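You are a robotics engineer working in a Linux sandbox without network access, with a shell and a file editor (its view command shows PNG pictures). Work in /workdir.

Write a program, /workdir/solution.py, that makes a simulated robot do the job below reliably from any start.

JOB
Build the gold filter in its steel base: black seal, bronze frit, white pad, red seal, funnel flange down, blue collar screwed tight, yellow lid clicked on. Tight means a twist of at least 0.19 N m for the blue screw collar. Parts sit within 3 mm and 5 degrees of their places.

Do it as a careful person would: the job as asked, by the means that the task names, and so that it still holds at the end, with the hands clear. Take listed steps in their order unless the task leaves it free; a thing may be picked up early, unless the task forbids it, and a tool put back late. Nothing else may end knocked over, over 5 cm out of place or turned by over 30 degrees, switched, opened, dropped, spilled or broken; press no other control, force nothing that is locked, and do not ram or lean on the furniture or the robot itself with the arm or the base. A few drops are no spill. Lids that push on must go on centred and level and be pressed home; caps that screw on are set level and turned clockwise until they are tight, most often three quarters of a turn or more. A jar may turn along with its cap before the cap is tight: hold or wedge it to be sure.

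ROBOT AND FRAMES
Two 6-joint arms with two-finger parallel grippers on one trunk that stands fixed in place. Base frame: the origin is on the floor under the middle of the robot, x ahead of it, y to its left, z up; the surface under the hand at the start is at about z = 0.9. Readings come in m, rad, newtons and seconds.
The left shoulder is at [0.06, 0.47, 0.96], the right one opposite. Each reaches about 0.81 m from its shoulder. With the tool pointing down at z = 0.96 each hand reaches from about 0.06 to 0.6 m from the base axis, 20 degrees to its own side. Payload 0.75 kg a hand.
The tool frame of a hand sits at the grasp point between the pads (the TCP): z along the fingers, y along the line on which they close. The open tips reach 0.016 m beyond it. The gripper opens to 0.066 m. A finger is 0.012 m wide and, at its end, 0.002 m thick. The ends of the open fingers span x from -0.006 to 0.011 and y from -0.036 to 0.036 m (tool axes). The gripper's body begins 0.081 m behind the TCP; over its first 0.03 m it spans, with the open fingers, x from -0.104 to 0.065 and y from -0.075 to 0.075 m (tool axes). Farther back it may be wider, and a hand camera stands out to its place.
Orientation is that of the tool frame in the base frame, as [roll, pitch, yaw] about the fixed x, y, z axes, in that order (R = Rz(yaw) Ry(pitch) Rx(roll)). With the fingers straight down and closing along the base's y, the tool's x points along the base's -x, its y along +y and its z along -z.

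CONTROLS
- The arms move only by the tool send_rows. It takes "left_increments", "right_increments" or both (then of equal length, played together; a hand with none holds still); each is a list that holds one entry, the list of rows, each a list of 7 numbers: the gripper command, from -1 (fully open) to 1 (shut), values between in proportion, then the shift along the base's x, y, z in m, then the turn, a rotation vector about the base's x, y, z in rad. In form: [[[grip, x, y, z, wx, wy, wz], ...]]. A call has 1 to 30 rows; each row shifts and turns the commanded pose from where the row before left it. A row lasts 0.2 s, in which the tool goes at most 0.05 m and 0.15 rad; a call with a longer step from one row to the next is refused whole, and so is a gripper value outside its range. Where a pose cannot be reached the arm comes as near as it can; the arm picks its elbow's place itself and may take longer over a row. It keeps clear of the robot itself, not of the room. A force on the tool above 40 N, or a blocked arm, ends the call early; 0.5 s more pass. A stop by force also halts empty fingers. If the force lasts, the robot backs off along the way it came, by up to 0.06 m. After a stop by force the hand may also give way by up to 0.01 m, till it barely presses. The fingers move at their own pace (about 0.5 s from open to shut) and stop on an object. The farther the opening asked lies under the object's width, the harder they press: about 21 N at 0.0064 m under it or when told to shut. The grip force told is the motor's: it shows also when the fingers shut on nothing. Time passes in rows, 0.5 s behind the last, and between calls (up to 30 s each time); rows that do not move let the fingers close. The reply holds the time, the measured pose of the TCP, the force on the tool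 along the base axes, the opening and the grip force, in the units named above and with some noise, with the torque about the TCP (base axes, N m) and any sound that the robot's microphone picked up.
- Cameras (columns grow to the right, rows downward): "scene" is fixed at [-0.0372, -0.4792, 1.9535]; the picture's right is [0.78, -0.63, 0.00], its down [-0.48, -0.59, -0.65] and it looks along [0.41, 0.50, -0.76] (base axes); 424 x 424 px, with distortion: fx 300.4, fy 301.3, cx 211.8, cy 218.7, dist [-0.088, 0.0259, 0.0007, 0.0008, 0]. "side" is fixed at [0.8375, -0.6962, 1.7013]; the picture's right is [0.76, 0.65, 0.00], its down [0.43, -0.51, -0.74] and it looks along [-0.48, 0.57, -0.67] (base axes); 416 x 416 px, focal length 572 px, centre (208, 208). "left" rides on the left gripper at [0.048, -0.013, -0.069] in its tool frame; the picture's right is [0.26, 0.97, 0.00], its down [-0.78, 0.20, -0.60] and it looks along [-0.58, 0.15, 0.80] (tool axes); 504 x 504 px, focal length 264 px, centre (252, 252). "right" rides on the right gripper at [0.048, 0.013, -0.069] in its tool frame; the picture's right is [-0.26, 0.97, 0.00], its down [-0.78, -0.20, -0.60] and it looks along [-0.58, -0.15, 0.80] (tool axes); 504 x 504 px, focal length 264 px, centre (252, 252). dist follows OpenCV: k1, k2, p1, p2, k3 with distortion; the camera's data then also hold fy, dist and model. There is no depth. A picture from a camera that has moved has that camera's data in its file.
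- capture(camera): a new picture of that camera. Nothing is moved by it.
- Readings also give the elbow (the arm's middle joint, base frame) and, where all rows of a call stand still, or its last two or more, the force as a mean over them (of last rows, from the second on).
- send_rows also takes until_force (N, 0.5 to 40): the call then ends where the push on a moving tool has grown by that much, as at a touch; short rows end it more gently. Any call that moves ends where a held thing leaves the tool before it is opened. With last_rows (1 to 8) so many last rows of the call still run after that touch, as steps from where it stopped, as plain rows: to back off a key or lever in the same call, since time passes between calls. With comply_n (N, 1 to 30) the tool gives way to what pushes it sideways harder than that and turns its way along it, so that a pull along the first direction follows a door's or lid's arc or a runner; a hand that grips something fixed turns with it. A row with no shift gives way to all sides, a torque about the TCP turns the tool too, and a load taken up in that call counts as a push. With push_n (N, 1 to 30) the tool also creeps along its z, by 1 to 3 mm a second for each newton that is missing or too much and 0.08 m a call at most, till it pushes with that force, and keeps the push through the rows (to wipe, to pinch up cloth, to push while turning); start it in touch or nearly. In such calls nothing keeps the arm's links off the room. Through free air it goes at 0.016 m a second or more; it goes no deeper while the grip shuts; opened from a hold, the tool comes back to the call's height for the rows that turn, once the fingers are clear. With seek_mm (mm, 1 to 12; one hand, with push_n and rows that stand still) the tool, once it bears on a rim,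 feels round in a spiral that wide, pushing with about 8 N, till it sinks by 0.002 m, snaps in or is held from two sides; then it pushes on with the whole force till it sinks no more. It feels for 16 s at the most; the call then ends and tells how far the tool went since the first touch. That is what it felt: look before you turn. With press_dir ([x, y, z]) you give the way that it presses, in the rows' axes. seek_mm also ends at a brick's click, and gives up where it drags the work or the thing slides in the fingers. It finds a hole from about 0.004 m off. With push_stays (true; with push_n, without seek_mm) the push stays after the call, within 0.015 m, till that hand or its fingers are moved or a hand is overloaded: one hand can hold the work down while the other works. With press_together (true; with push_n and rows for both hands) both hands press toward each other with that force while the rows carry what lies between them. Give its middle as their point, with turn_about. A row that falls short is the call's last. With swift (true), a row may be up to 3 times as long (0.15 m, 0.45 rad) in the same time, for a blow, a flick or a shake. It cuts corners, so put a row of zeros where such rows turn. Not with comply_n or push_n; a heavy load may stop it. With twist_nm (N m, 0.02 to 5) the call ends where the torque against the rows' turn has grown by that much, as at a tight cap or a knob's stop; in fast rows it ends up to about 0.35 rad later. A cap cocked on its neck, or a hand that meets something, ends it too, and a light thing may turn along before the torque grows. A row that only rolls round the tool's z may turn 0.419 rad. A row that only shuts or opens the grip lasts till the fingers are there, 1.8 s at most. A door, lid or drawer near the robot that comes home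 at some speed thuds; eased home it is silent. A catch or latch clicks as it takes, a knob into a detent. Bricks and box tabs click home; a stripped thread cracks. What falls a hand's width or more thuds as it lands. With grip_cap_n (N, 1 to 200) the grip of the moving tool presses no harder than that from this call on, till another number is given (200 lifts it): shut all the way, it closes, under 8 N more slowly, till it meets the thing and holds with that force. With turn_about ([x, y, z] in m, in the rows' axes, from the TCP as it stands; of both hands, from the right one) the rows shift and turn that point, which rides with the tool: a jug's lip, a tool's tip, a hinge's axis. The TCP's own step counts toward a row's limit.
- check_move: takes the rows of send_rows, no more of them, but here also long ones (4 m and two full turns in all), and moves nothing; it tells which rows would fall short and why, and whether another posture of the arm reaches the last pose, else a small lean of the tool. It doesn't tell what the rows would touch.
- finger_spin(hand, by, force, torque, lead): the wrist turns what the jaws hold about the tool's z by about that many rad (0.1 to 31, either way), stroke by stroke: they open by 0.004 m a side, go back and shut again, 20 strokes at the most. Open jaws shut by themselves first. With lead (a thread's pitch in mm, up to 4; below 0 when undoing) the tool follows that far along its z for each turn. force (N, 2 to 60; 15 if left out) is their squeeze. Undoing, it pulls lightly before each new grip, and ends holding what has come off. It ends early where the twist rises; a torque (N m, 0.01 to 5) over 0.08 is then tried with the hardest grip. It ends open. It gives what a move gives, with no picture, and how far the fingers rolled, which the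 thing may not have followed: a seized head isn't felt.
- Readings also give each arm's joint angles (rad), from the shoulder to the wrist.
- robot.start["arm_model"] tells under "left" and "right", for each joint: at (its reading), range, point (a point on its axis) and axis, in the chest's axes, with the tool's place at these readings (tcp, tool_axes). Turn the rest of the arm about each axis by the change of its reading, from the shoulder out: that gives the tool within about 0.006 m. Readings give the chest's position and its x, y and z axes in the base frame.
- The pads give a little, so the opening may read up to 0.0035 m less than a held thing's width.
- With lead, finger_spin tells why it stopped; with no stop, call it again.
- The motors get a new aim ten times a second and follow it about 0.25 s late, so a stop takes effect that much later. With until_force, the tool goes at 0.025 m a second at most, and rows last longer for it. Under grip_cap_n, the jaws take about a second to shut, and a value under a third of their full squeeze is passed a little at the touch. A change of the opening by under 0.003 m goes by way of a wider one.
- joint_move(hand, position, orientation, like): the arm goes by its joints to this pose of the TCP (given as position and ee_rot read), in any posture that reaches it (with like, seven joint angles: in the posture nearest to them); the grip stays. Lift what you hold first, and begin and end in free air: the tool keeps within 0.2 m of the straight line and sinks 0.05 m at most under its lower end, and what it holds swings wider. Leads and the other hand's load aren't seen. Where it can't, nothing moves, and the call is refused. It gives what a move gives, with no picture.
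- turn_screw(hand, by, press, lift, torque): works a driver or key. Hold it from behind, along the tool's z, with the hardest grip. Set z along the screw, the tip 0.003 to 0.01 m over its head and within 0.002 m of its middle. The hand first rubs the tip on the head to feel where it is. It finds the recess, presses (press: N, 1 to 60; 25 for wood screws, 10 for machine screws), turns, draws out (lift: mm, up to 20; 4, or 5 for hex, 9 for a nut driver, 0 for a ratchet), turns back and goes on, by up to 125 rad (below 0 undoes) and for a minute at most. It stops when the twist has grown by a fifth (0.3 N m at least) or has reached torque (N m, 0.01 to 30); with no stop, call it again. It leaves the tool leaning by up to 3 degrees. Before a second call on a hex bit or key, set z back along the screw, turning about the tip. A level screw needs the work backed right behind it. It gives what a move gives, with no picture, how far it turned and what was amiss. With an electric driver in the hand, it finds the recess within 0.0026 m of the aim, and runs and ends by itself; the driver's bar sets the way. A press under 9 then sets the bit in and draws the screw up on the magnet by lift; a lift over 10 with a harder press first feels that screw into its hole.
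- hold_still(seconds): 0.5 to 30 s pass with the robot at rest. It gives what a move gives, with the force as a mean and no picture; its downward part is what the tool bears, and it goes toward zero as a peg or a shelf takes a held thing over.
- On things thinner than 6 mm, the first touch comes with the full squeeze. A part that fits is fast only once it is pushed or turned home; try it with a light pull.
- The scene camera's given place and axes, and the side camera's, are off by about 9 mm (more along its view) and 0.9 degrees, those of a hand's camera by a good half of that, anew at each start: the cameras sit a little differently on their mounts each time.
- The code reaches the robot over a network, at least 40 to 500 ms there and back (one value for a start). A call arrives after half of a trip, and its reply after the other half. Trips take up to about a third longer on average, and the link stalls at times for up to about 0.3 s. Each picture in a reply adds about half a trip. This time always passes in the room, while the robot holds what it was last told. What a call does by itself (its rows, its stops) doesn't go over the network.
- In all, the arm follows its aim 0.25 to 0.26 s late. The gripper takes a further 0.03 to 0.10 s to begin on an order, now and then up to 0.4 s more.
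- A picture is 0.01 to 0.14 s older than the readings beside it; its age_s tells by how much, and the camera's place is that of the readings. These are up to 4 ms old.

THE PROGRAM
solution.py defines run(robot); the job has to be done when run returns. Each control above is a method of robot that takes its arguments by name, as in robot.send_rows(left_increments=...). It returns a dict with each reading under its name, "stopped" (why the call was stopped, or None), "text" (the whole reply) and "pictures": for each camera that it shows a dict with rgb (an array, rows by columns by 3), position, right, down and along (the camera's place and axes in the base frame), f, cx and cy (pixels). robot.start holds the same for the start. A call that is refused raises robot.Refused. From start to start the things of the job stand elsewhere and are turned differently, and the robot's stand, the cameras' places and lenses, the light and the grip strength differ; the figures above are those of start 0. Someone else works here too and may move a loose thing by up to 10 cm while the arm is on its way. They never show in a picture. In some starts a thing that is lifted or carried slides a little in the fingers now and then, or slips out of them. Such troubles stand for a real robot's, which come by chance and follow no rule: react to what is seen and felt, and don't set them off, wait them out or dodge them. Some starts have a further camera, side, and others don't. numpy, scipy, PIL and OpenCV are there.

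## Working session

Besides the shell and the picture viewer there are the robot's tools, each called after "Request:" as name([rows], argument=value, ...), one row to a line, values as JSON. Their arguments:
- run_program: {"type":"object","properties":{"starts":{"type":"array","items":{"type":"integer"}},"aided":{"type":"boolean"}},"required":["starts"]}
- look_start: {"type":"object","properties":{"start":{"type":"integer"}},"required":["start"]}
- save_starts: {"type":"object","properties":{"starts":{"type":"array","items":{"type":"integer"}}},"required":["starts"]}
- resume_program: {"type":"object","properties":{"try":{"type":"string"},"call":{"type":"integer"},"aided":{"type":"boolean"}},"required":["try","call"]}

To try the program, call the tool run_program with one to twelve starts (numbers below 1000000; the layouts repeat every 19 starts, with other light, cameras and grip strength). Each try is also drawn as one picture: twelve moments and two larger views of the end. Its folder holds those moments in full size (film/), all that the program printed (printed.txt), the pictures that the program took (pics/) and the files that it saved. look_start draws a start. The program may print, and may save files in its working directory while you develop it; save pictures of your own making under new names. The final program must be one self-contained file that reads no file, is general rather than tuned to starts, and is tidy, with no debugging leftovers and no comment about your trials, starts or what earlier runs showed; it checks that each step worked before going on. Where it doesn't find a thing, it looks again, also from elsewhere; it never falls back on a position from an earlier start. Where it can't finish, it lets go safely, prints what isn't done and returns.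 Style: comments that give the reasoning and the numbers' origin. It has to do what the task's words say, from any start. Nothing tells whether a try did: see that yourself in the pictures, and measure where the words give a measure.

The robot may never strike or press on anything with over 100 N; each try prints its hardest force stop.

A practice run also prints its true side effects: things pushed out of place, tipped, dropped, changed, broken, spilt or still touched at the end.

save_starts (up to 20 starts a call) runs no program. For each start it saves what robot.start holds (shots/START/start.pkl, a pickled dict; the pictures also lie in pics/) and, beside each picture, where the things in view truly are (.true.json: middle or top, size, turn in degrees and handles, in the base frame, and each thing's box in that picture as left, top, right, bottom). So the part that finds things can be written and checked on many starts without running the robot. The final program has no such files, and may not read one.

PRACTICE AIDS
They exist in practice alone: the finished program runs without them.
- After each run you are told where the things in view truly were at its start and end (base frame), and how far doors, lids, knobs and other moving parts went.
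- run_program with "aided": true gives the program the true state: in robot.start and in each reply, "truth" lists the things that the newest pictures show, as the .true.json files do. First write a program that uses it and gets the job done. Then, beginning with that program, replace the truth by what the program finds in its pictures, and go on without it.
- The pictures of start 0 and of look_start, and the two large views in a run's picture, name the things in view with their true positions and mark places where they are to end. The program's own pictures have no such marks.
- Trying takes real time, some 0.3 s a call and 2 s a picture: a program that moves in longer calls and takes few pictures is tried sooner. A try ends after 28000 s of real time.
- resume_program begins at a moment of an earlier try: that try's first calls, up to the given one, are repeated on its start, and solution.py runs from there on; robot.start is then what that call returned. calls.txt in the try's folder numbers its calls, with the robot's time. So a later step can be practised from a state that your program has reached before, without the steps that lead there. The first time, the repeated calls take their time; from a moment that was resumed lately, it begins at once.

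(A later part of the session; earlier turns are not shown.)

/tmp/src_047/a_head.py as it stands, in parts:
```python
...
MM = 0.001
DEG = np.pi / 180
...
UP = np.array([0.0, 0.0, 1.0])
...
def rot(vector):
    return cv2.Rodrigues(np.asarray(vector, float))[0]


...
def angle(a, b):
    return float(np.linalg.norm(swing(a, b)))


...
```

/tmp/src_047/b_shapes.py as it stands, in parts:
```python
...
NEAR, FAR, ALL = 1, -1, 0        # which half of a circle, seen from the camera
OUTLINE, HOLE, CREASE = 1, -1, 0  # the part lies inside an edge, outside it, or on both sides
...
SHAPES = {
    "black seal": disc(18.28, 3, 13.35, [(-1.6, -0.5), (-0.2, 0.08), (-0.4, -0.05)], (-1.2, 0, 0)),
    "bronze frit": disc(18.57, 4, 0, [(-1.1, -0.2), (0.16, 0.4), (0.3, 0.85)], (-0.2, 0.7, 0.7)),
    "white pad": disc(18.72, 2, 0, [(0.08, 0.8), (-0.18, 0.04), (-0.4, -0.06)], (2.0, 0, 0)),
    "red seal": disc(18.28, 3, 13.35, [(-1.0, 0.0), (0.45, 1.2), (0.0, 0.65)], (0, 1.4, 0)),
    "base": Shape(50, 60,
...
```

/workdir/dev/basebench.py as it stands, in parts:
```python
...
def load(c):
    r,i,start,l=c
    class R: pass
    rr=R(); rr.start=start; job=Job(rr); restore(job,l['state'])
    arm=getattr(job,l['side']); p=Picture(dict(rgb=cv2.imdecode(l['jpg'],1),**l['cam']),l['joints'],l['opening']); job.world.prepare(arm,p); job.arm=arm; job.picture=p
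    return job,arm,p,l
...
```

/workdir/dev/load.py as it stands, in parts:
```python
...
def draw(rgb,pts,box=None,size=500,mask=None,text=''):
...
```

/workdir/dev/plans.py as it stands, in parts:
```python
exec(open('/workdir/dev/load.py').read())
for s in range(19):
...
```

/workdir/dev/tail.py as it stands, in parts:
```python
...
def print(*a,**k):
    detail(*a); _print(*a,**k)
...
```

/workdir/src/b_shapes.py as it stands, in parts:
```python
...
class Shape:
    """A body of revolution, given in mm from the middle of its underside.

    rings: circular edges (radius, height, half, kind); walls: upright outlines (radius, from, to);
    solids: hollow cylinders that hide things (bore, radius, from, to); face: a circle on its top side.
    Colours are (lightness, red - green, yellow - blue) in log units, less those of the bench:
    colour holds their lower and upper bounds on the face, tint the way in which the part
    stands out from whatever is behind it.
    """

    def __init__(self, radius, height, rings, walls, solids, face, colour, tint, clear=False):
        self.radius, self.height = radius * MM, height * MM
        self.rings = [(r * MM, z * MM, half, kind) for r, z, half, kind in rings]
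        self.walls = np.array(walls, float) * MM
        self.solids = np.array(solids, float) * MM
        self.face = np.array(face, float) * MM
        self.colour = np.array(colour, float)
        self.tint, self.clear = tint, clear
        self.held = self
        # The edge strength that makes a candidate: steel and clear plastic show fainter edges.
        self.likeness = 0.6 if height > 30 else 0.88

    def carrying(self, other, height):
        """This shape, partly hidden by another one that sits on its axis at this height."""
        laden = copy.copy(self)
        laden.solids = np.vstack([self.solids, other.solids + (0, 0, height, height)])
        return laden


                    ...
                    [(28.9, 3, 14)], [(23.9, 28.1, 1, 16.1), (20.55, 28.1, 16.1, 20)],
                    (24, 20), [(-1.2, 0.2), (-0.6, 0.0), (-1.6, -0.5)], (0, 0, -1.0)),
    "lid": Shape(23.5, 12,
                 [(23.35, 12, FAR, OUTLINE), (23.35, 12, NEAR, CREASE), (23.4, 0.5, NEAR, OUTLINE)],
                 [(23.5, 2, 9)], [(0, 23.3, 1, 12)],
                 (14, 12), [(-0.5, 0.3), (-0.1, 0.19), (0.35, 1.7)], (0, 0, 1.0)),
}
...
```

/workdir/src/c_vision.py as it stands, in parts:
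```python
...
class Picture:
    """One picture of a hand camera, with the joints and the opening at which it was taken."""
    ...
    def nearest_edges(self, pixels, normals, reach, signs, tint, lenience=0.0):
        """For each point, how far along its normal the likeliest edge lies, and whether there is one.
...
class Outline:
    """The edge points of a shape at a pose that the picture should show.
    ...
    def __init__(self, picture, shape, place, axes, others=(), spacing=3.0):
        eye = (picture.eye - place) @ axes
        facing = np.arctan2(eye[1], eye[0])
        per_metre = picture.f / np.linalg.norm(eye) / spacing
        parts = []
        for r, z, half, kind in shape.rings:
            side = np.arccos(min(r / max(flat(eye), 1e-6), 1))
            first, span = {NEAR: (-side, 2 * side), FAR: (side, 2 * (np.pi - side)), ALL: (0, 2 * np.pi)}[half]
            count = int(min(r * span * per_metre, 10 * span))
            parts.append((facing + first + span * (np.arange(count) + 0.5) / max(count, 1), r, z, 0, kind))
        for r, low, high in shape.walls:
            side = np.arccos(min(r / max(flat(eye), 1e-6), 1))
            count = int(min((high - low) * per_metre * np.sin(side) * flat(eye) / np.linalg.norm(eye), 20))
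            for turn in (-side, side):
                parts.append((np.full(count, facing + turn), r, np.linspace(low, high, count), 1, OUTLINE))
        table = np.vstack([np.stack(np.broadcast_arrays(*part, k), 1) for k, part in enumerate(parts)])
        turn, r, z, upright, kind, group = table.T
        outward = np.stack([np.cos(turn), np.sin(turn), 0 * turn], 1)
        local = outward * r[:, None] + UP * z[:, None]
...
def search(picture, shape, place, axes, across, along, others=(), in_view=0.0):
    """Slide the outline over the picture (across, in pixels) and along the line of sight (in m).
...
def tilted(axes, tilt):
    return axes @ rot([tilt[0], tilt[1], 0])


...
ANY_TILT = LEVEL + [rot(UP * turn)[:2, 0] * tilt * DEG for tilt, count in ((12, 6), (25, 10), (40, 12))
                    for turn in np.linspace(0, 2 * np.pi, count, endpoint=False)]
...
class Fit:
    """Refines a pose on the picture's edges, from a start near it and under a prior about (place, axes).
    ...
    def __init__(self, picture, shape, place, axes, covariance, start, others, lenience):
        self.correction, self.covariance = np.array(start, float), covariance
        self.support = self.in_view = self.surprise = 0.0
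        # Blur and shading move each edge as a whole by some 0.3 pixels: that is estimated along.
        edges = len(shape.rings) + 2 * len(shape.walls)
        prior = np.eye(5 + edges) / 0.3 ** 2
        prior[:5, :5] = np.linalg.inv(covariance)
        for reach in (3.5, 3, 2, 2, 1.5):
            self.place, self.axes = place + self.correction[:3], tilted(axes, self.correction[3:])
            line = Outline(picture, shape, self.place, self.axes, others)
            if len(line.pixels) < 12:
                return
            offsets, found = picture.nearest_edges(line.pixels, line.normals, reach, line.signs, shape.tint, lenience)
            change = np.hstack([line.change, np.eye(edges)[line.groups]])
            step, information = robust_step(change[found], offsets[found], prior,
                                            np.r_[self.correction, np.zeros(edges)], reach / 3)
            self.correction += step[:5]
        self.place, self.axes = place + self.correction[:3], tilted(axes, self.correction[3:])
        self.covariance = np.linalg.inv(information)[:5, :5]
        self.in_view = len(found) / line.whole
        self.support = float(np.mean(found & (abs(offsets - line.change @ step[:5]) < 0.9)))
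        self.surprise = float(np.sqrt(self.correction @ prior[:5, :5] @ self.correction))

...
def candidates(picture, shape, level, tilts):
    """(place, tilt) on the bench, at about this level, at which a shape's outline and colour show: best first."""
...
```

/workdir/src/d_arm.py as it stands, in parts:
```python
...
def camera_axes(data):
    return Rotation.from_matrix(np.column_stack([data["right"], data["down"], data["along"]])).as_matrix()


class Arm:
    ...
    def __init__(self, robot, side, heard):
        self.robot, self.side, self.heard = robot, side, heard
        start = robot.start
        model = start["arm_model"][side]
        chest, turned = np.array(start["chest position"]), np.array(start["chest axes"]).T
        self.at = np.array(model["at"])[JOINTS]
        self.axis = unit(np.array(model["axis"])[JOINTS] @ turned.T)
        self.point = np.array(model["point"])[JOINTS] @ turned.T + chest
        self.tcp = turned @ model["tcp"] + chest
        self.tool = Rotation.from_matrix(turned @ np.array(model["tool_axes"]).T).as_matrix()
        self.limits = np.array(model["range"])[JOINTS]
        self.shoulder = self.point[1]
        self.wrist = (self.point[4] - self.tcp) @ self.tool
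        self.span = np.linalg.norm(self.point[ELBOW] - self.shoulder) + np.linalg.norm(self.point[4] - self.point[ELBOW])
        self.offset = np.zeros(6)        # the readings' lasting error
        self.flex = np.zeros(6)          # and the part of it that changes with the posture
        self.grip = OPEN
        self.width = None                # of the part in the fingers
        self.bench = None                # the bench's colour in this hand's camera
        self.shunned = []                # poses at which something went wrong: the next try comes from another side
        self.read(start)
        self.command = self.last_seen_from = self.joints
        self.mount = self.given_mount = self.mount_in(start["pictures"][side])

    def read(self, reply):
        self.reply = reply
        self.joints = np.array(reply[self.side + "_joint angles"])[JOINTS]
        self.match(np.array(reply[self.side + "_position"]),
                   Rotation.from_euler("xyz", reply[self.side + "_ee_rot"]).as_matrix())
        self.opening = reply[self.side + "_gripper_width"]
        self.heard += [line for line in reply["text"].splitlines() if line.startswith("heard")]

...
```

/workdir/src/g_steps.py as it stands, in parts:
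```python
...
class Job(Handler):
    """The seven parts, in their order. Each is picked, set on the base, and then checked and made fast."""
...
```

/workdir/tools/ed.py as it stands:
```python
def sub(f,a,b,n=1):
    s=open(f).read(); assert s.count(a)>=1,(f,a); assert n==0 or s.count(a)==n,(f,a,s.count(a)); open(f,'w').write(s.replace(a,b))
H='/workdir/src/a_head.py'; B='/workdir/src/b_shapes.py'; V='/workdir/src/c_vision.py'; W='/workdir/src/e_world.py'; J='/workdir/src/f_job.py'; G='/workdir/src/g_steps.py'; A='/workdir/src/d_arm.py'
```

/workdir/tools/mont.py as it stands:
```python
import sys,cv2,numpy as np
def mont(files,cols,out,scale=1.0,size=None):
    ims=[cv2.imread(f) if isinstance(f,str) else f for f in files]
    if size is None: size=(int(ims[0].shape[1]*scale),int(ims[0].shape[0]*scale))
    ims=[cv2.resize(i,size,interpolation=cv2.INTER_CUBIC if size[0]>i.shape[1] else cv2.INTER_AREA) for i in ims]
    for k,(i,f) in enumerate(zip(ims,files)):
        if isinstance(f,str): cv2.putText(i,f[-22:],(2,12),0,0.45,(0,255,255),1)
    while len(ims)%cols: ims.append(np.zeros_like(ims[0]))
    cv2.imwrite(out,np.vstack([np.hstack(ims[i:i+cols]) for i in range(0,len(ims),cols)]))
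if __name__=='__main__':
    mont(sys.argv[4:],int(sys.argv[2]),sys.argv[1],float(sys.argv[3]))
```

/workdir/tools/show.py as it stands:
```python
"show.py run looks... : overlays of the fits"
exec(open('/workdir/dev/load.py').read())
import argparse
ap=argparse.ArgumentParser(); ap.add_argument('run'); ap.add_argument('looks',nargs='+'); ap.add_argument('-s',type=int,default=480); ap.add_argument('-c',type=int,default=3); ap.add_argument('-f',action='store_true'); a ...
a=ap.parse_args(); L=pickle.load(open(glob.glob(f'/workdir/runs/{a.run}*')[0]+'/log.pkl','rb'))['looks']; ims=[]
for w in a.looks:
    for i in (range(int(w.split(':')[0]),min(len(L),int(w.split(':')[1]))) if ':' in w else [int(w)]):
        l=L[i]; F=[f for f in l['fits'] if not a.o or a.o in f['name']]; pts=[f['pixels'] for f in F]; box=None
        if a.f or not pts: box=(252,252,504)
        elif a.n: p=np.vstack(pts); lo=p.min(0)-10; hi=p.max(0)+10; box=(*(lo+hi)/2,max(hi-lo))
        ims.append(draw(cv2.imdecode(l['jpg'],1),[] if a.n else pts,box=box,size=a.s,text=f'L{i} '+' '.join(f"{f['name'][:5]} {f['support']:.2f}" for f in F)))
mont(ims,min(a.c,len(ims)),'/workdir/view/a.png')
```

```bash
cd /workdir; ls runs/047_start205/pics | grep png | tail -62 | tr '\n' ' '; python - <<'E'
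import cv2,numpy as np,glob
d='/workdir/runs/047_start205/pics/'
F=sorted(glob.glob(d+'*.png')); F=[f for f in F if 405<=int(f.split('/')[-1][:3])<=445][:6]
ims=[cv2.resize(cv2.imread(f),(480,480)) for f in F]
for im,f in zip(ims,F): cv2.putText(im,f.split('/')[-1][:-4],(3,14),0,0.5,(0,255,255),1)
ims+=[cv2.resize(cv2.imread(f),(480,480)) for f in (d+'000_scene.png','/workdir/runs/050_start29/pics/000_scene.png')]
cv2.imwrite('/workdir/view/a.png',np.vstack([np.hstack(ims[:4]),np.hstack(ims[4:8])]))
import pickle
for r in sorted(glob.glob('/workdir/runs/04[568]*/log.pkl')):
    C=pickle.load(open(r,'rb'))['calls']
    print(r[-22:-8],{cap:round(float(np.median([c[3][('left' if 'left_increments' in c[2] else 'right')+'_grasp_force'] for c in C if c[2].get('grip_cap_n')==cap] or [0])),1) for cap in (8,20,200)},end='; ')
E
```

```text
474_right.png 477_right.png 479_right.png 484_right.png 486_right.png 488_right.png 491_right.png 493_right.png 506_right.png 508_right.png 510_right.png 512_right.png 514_right.png 520_right.png 523_right.png 525_right.png 529_right.png 537_right.png 539_right.png 541_right.png 543_right.png 545_right.png 551_right.png 553_right.png 555_right.png 557_right.png 559_right.png 566_right.png 569_right.png 571_right.png 573_right.png 575_right.png 577_right.png 595_right.png 597_right.png 599_right.png 601_right.png 603_right.png 605_right.png 609_right.png 611_right.png 614_right.png 618_right.png 620_right.png 622_right.png 629_right.png 631_right.png 633_right.png 635_right.png 638_right.png 645_right.png 647_right.png 649_right.png 651_right.png 653_right.png 661_right.png 664_right.png 667_right.png 669_right.png 671_right.png 673_right.png 675_right.png s/045_start100 {8: 8.1, 20: 18.5, 200: 33.0}; s/045_start102 {8: 8.1, 20: 19.3, 200: 32.8};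 s/045_start103 {8: 6.7, 20: 18.8, 200: 23.9}; s/045_start107 {8: 7.6, 20: 19.5, 200: 32.9}; s/046_start102 {8: 8.4, 20: 19.3, 200: 32.9}; s/046_start103 {8: 7.3, 20: 19.2, 200: 23.9}; s/046_start104 {8: 8.6, 20: 18.4, 200: 33.0}; s/046_start110 {8: 5.9, 20: 18.0, 200: 25.9}; ns/046_start47 {8: 8.1, 20: 18.7, 200: 32.9}; ns/046_start71 {8: 8.1, 20: 19.3, 200: 32.9}; s/048_start203 {8: 6.5, 20: 20.0, 200: 24.7}; s/048_start205 {8: 8.1, 20: 19.3, 200: 32.8}; s/048_start206 {8: 8.3, 20: 18.6, 200: 33.0}; s/048_start207 {8: 7.4, 20: 0.0, 200: 0.0}; 
```

View /workdir/view/a.png

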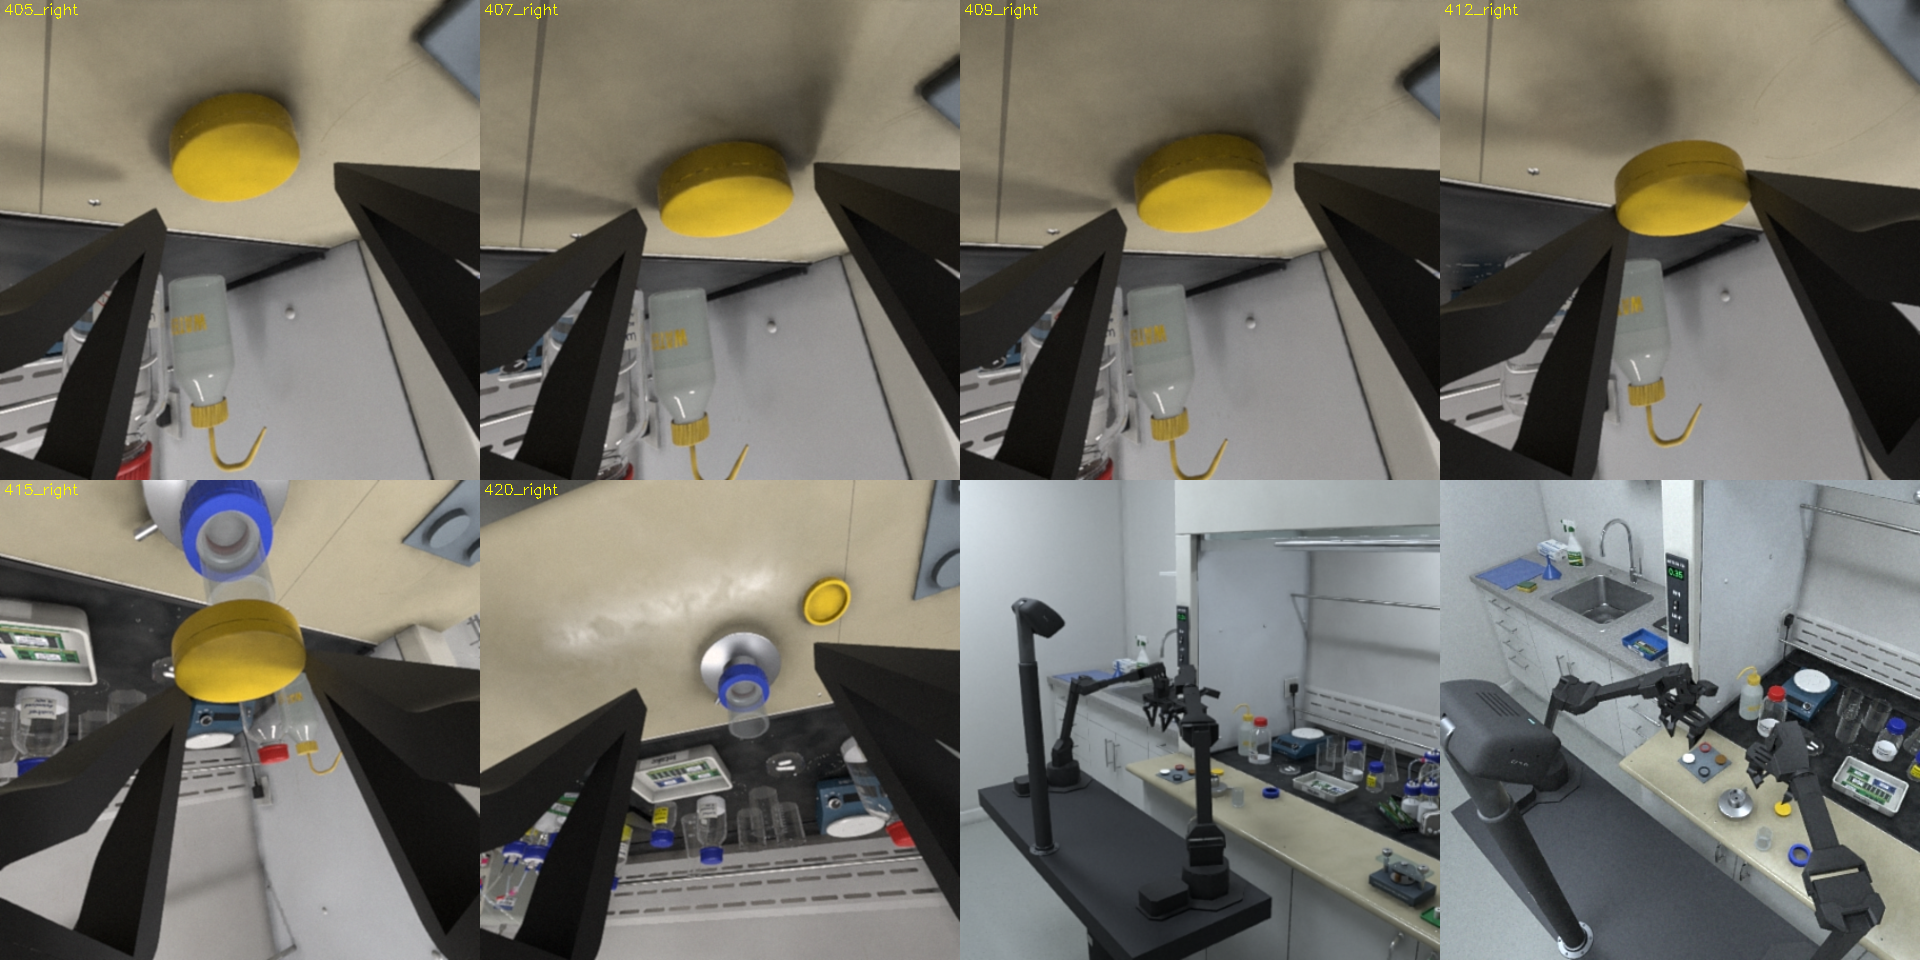

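```bash
cd /workdir; cat > /tmp/e2.py <<'E'
exec(open('/workdir/tools/ed.py').read())
sub(B,'''    rings: circular edges (radius, height, half, kind); walls: upright outlines (radius, from, to);
    solids: hollow cylinders that hide things (bore, radius, from, to); face: a circle on its top side.
''','''    rings: circular edges (radius, height, half, kind) as seen from above; underside: those that show only from below;
    walls: upright outlines (radius, from, to); solids: hollow cylinders that hide things (bore, radius, from, to);
    face: a circle at its top side.
''')
sub(B,'''colour, tint, clear=False):''','''colour, tint, underside=(), clear=False):''')
sub(B,'''        self.rings = [(r * MM, z * MM, half, kind) for r, z, half, kind in rings]
''','''        self.rings, self.underside = ([(r * MM, z * MM, half, kind) for r, z, half, kind in each]
                                      for each in (rings, underside))
''')
sub(B,'''(24, 20), [(-1.2, 0.2), (-0.6, 0.0), (-1.6, -0.5)], (0, 0, -1.0)),''','''(24, 19), [(-1.2, 0.2), (-0.6, 0.0), (-1.6, -0.5)], (0, 0, -1.0),
                    [(28.5, 0.45, FAR, CREASE), (23.7, 0.45, NEAR, CREASE), (20.55, 16.1, FAR, HOLE)]),''')
sub(B,'''[(23.5, 2, 9)], [(0, 23.3, 1, 12)],
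                 (14, 12), [(-0.5, 0.3), (-0.1, 0.19), (0.35, 1.7)], (0, 0, 1.0)),''','''[(23.5, 2, 9)], [(20.2, 23.3, 1, 8), (0, 23.3, 8, 12)],
                 (14, 11), [(-0.5, 0.3), (-0.1, 0.19), (0.35, 1.7)], (0, 0, 1.0),
                 [(23.4, 0.5, FAR, CREASE), (20.2, 0, ALL, CREASE), (20.2, 8, ALL, CREASE)]),''')
sub(V,'''        for r, z, half, kind in shape.rings:
''','''        for r, z, half, kind in shape.rings + (shape.underside if eye[2] < 0 else []):
            half = half if eye[2] > z else -half         # from below, the halves of a circle change roles
''')
sub(V,'''        for r, low, high in shape.walls:''','''        for r, low, high in shape.walls:''')
sub(V,'edges = len(shape.rings) + 2 * len(shape.walls)','edges = len(shape.rings + shape.underside) + 2 * len(shape.walls)')
E
python /tmp/e2.py; cat > /tmp/l205.py <<'E'
exec(open('/workdir/dev/load.py').read())
d='/workdir/runs/047_start205/pics/'
def pic(n):
    j=json.load(open(d+n+'.json')); rgb=cv2.imread(d+n+'.png')[:,:,::-1]
    p=Picture(dict(rgb=rgb,**{k:j[k] for k in('f','cx','cy')}),None,0.04)
    p.eye=np.array(j['position']); p.axes=camera_axes(j); p.raw=rgb; return p
N=sorted(f.split('/')[-1][:-4] for f in glob.glob(d+'*.png')); N=[n for n in N if 398<=int(n[:3])<=407 or 420<=int(n[:3])<=432]
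ims=[]; sh=SHAPES['lid']; FL=rot([np.pi,0,0])
for n in N:
    p=pic(n); C=candidates(p,sh,0.9,ANY_TILT)
    if not C: print(n,'none'); continue
    mid=C[0][0]+tilted(np.eye(3),C[0][1])[:,2]*0.006; out=[]
    for A in (np.eye(3),FL):
        pl=search(p,sh,mid-A[:,2]*0.006,A,6,0.01)[1]; best=None
        for t in [(0,0),(.07,0),(-.07,0),(0,.07),(0,-.07)]:
            f=Fit(p,sh,pl,A,np.diag(np.repeat([5*MM,6*DEG],[3,2])**2),np.r_[0,0,0,t],(),0)
            if best is None or f.support>best.support: best=f
        f=best; L=Outline(p,sh,f.place,f.axes); off,found=p.nearest_edges(L.pixels,L.normals,2.5,L.signs,sh.tint)
        out.append((round(f.support,2),len(L.pixels),round(angle(f.axes[:,2],UP)/DEG)))
    print(n,out,[(int(g),round(float(found[L.groups==g].mean()),1),round(float(np.median(off[L.groups==g])),1)) for g in np.unique(L.groups)])
    ims.append(draw(p.raw,[L.pixels],size=400,text=n))
mont(ims,4,'/workdir/view/a.png')
E
python /tmp/l205.py
```

```text
401_right [(1.0, 65, 3), (0.58, 123, 177)] [(0, 1.0, -0.4), (1, 1.0, -0.1), (2, 1.0, -0.6), (3, 1.0, 0.2), (4, 0.5, 0.0), (5, 0.0, 0.0), (6, 1.0, -0.1), (7, 1.0, -0.0)]
403_right [(0.97, 78, 2), (0.48, 178, 178)] [(0, 1.0, 0.0), (1, 1.0, 0.6), (2, 1.0, 0.1), (3, 1.0, -0.0), (4, 0.1, 0.0), (5, 0.2, 0.0), (6, 0.5, -0.1), (7, 1.0, -0.1)]
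405_right [(0.96, 95, 2), (0.57, 195, 178)] [(0, 1.0, 0.3), (1, 1.0, 1.2), (2, 1.0, -0.5), (3, 1.0, 0.1), (4, 0.6, 0.0), (5, 0.3, 0.0), (6, 1.0, -0.0), (7, 1.0, -0.6)]
407_right [(0.98, 97, 2), (0.48, 193, 178)] [(0, 1.0, 0.5), (1, 1.0, 1.3), (2, 1.0, -1.0), (3, 1.0, 0.0), (4, 0.7, 0.5), (5, 0.5, 0.0), (6, 1.0, 0.4), (7, 1.0, -0.4)]
420_right [(0.87, 55, 1), (0.9, 116, 178)] [(0, 0.8, -0.7), (1, 1.0, 0.1), (2, 1.0, 0.2), (3, 1.0, 0.3), (4, 1.0, -0.2), (5, 1.0, 0.1), (6, 1.0, 0.1), (7, 1.0, 0.1)]
422_right [(0.93, 86, 2), (0.91, 192, 178)] [(0, 0.9, -0.6), (1, 1.0, 0.6), (2, 1.0, 0.2), (3, 1.0, 0.1), (4, 1.0, 0.0), (5, 0.9, 0.2), (6, 1.0, 0.1), (7, 1.0, -0.1)]
424_right [(0.97, 86, 2), (0.94, 192, 178)] [(0, 0.9, -0.6), (1, 1.0, 0.5), (2, 1.0, 0.1), (3, 1.0, 0.1), (4, 1.0, -0.0), (5, 0.9, 0.3), (6, 1.0, -0.2), (7, 1.0, -0.0)]
426_right [(0.93, 85, 2), (0.92, 191, 178)] [(0, 0.8, -0.5), (1, 1.0, 0.5), (2, 1.0, 0.2), (3, 1.0, -0.0), (4, 1.0, -0.0), (5, 0.9, 0.3), (6, 1.0, 0.1), (7, 1.0, -0.1)]
428_right [(0.94, 89, 2), (0.93, 195, 178)] [(0, 1.0, -0.6), (1, 0.8, 0.3), (2, 1.0, 0.1), (3, 1.0, 0.0), (4, 1.0, 0.1), (5, 0.9, 0.3), (6, 0.7, 0.0), (7, 1.0, -0.5)]
431_right none
```

View /workdir/view/a.png

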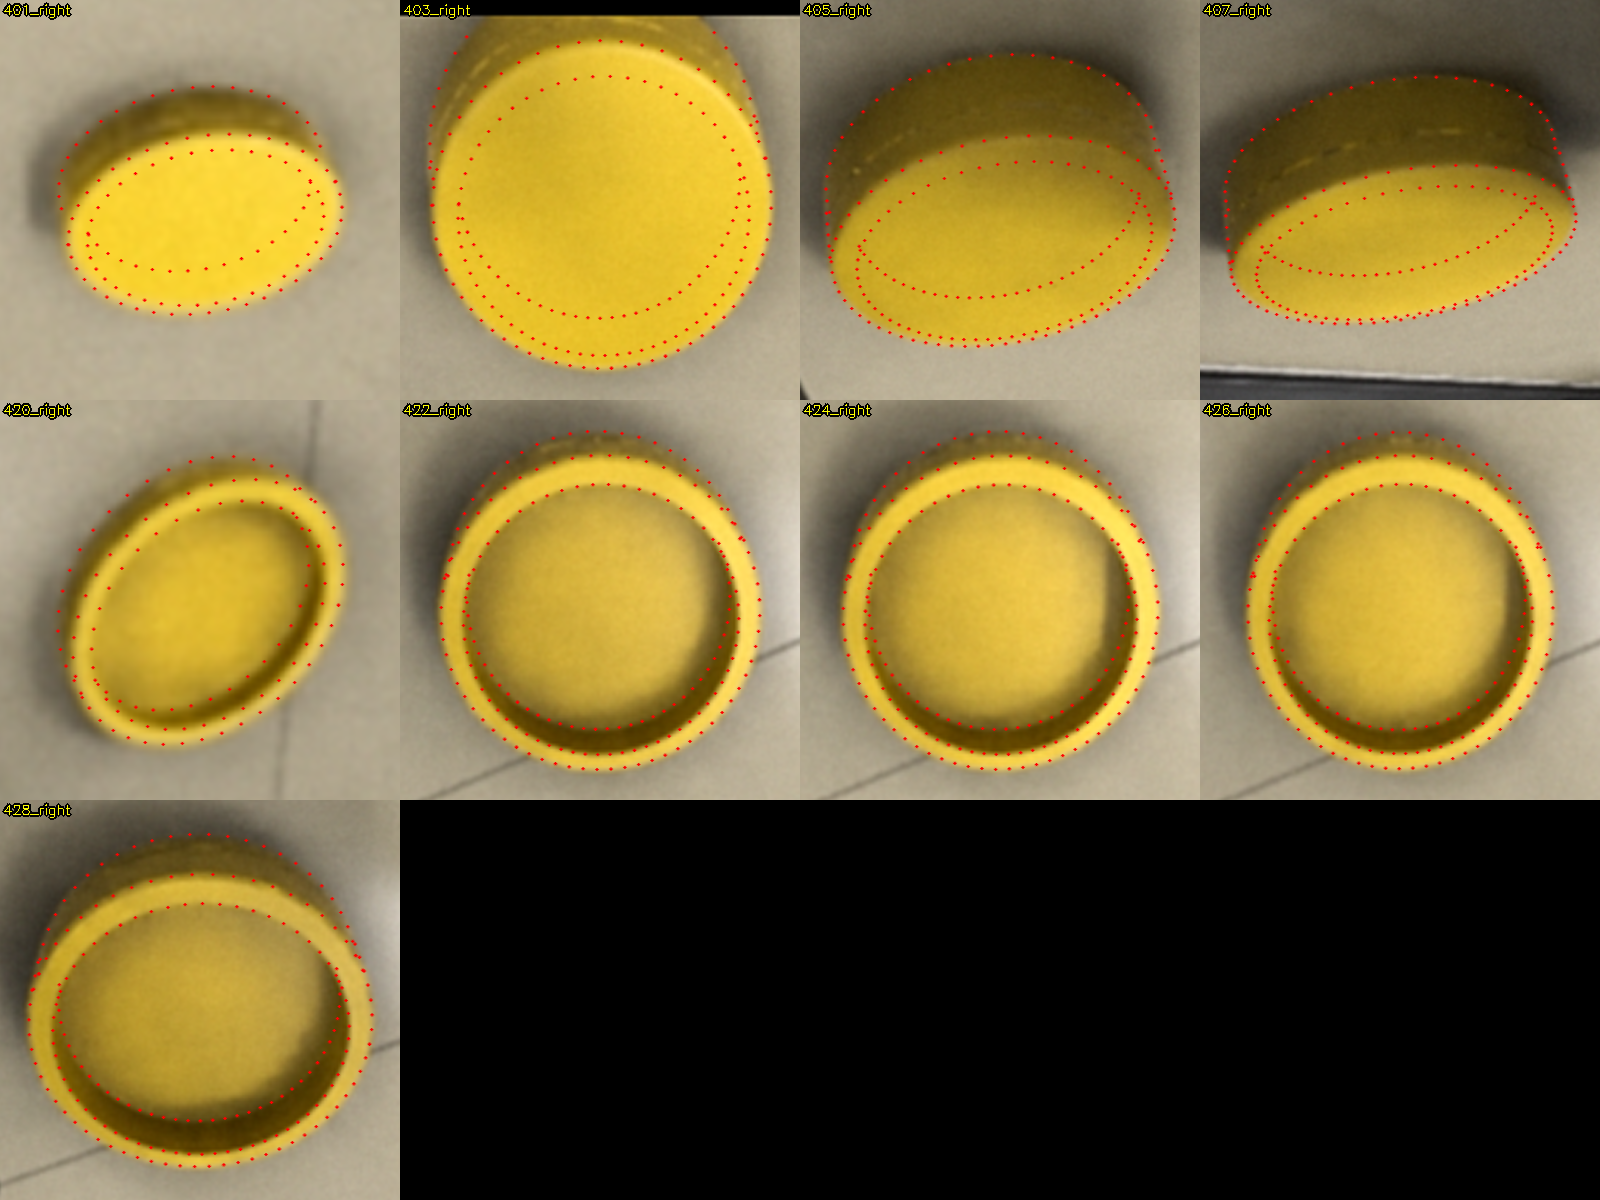

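```bash
cd /workdir; cut -c1-150 runs/048_start207/printed.txt | head -24; python tools/show.py 048_start207 43 44 -s 400 -c 2 -n; python - <<'E'
exec(open('/workdir/dev/load.py').read())
D=pickle.load(open('/workdir/runs/048_start207/log.pkl','rb'))
class R: pass
r=R(); r.start=D['start']; a=Job(r).right; print(a.limits,a.span,a.wrist,a.shoulder)
E
```

```text
bronze frit: it slipped out of the fingers; trying again
SLID bronze frit call 83 [0.6 0.  5.5] 1
bronze frit: it slipped out of the fingers; trying again
WELL bronze frit L43 None None ('TRUE', array([-0.,  1., 61.]), 90)
WELL bronze frit L44 None None ('TRUE', array([-0.,  1., 61.]), 90)
bronze frit: it is not in the well; trying again
WELL bronze frit L57 None None ('TRUE', array([-0.,  1., 61.]), 90)
WELL bronze frit L58 None None ('TRUE', array([-0.,  1., 61.]), 90)
bronze frit: it is not in the well; trying again
WELL bronze frit L71 None None ('TRUE', array([-0.,  1., 61.]), 90)
WELL bronze frit L72 None None ('TRUE', array([-0.,  1., 61.]), 90)
bronze frit: it is not in the well; trying again
WELL bronze frit L85 None None ('TRUE', array([-0.,  1., 61.]), 90)
WELL bronze frit L86 None None ('TRUE', array([-0.,  1., 61.]), 90)
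bronze frit: it is not in the well; trying again
WELL bronze frit L99 None None ('TRUE', array([-0.,  1., 61.]), 90)
WELL bronze frit L100 None None ('TRUE', array([-0.,  1., 61.]), 90)
bronze frit: it is not in the well; trying again
WELL bronze frit L113 None None ('TRUE', array([-0.,  1., 61.]), 90)
WELL bronze frit L114 None None ('TRUE', array([-0.,  1., 61.]), 90)
bronze frit: it is not in the well; trying again
Stopped: the bronze frit could not be put in place. Not done: bronze frit, white pad, red seal, funnel, collar, lid.
cpu 71
[[-3.0543  3.0543]
 [-1.8151  1.2217]
 [ 0.0349  3.1067]
 [-3.0543  3.0543]
 [-1.8326  2.1991]
 [-3.0543  3.0543]] 0.6058604016679343 [-0.0001 -0.     -0.1997] [ 0.0598 -0.4699  0.9598]
```

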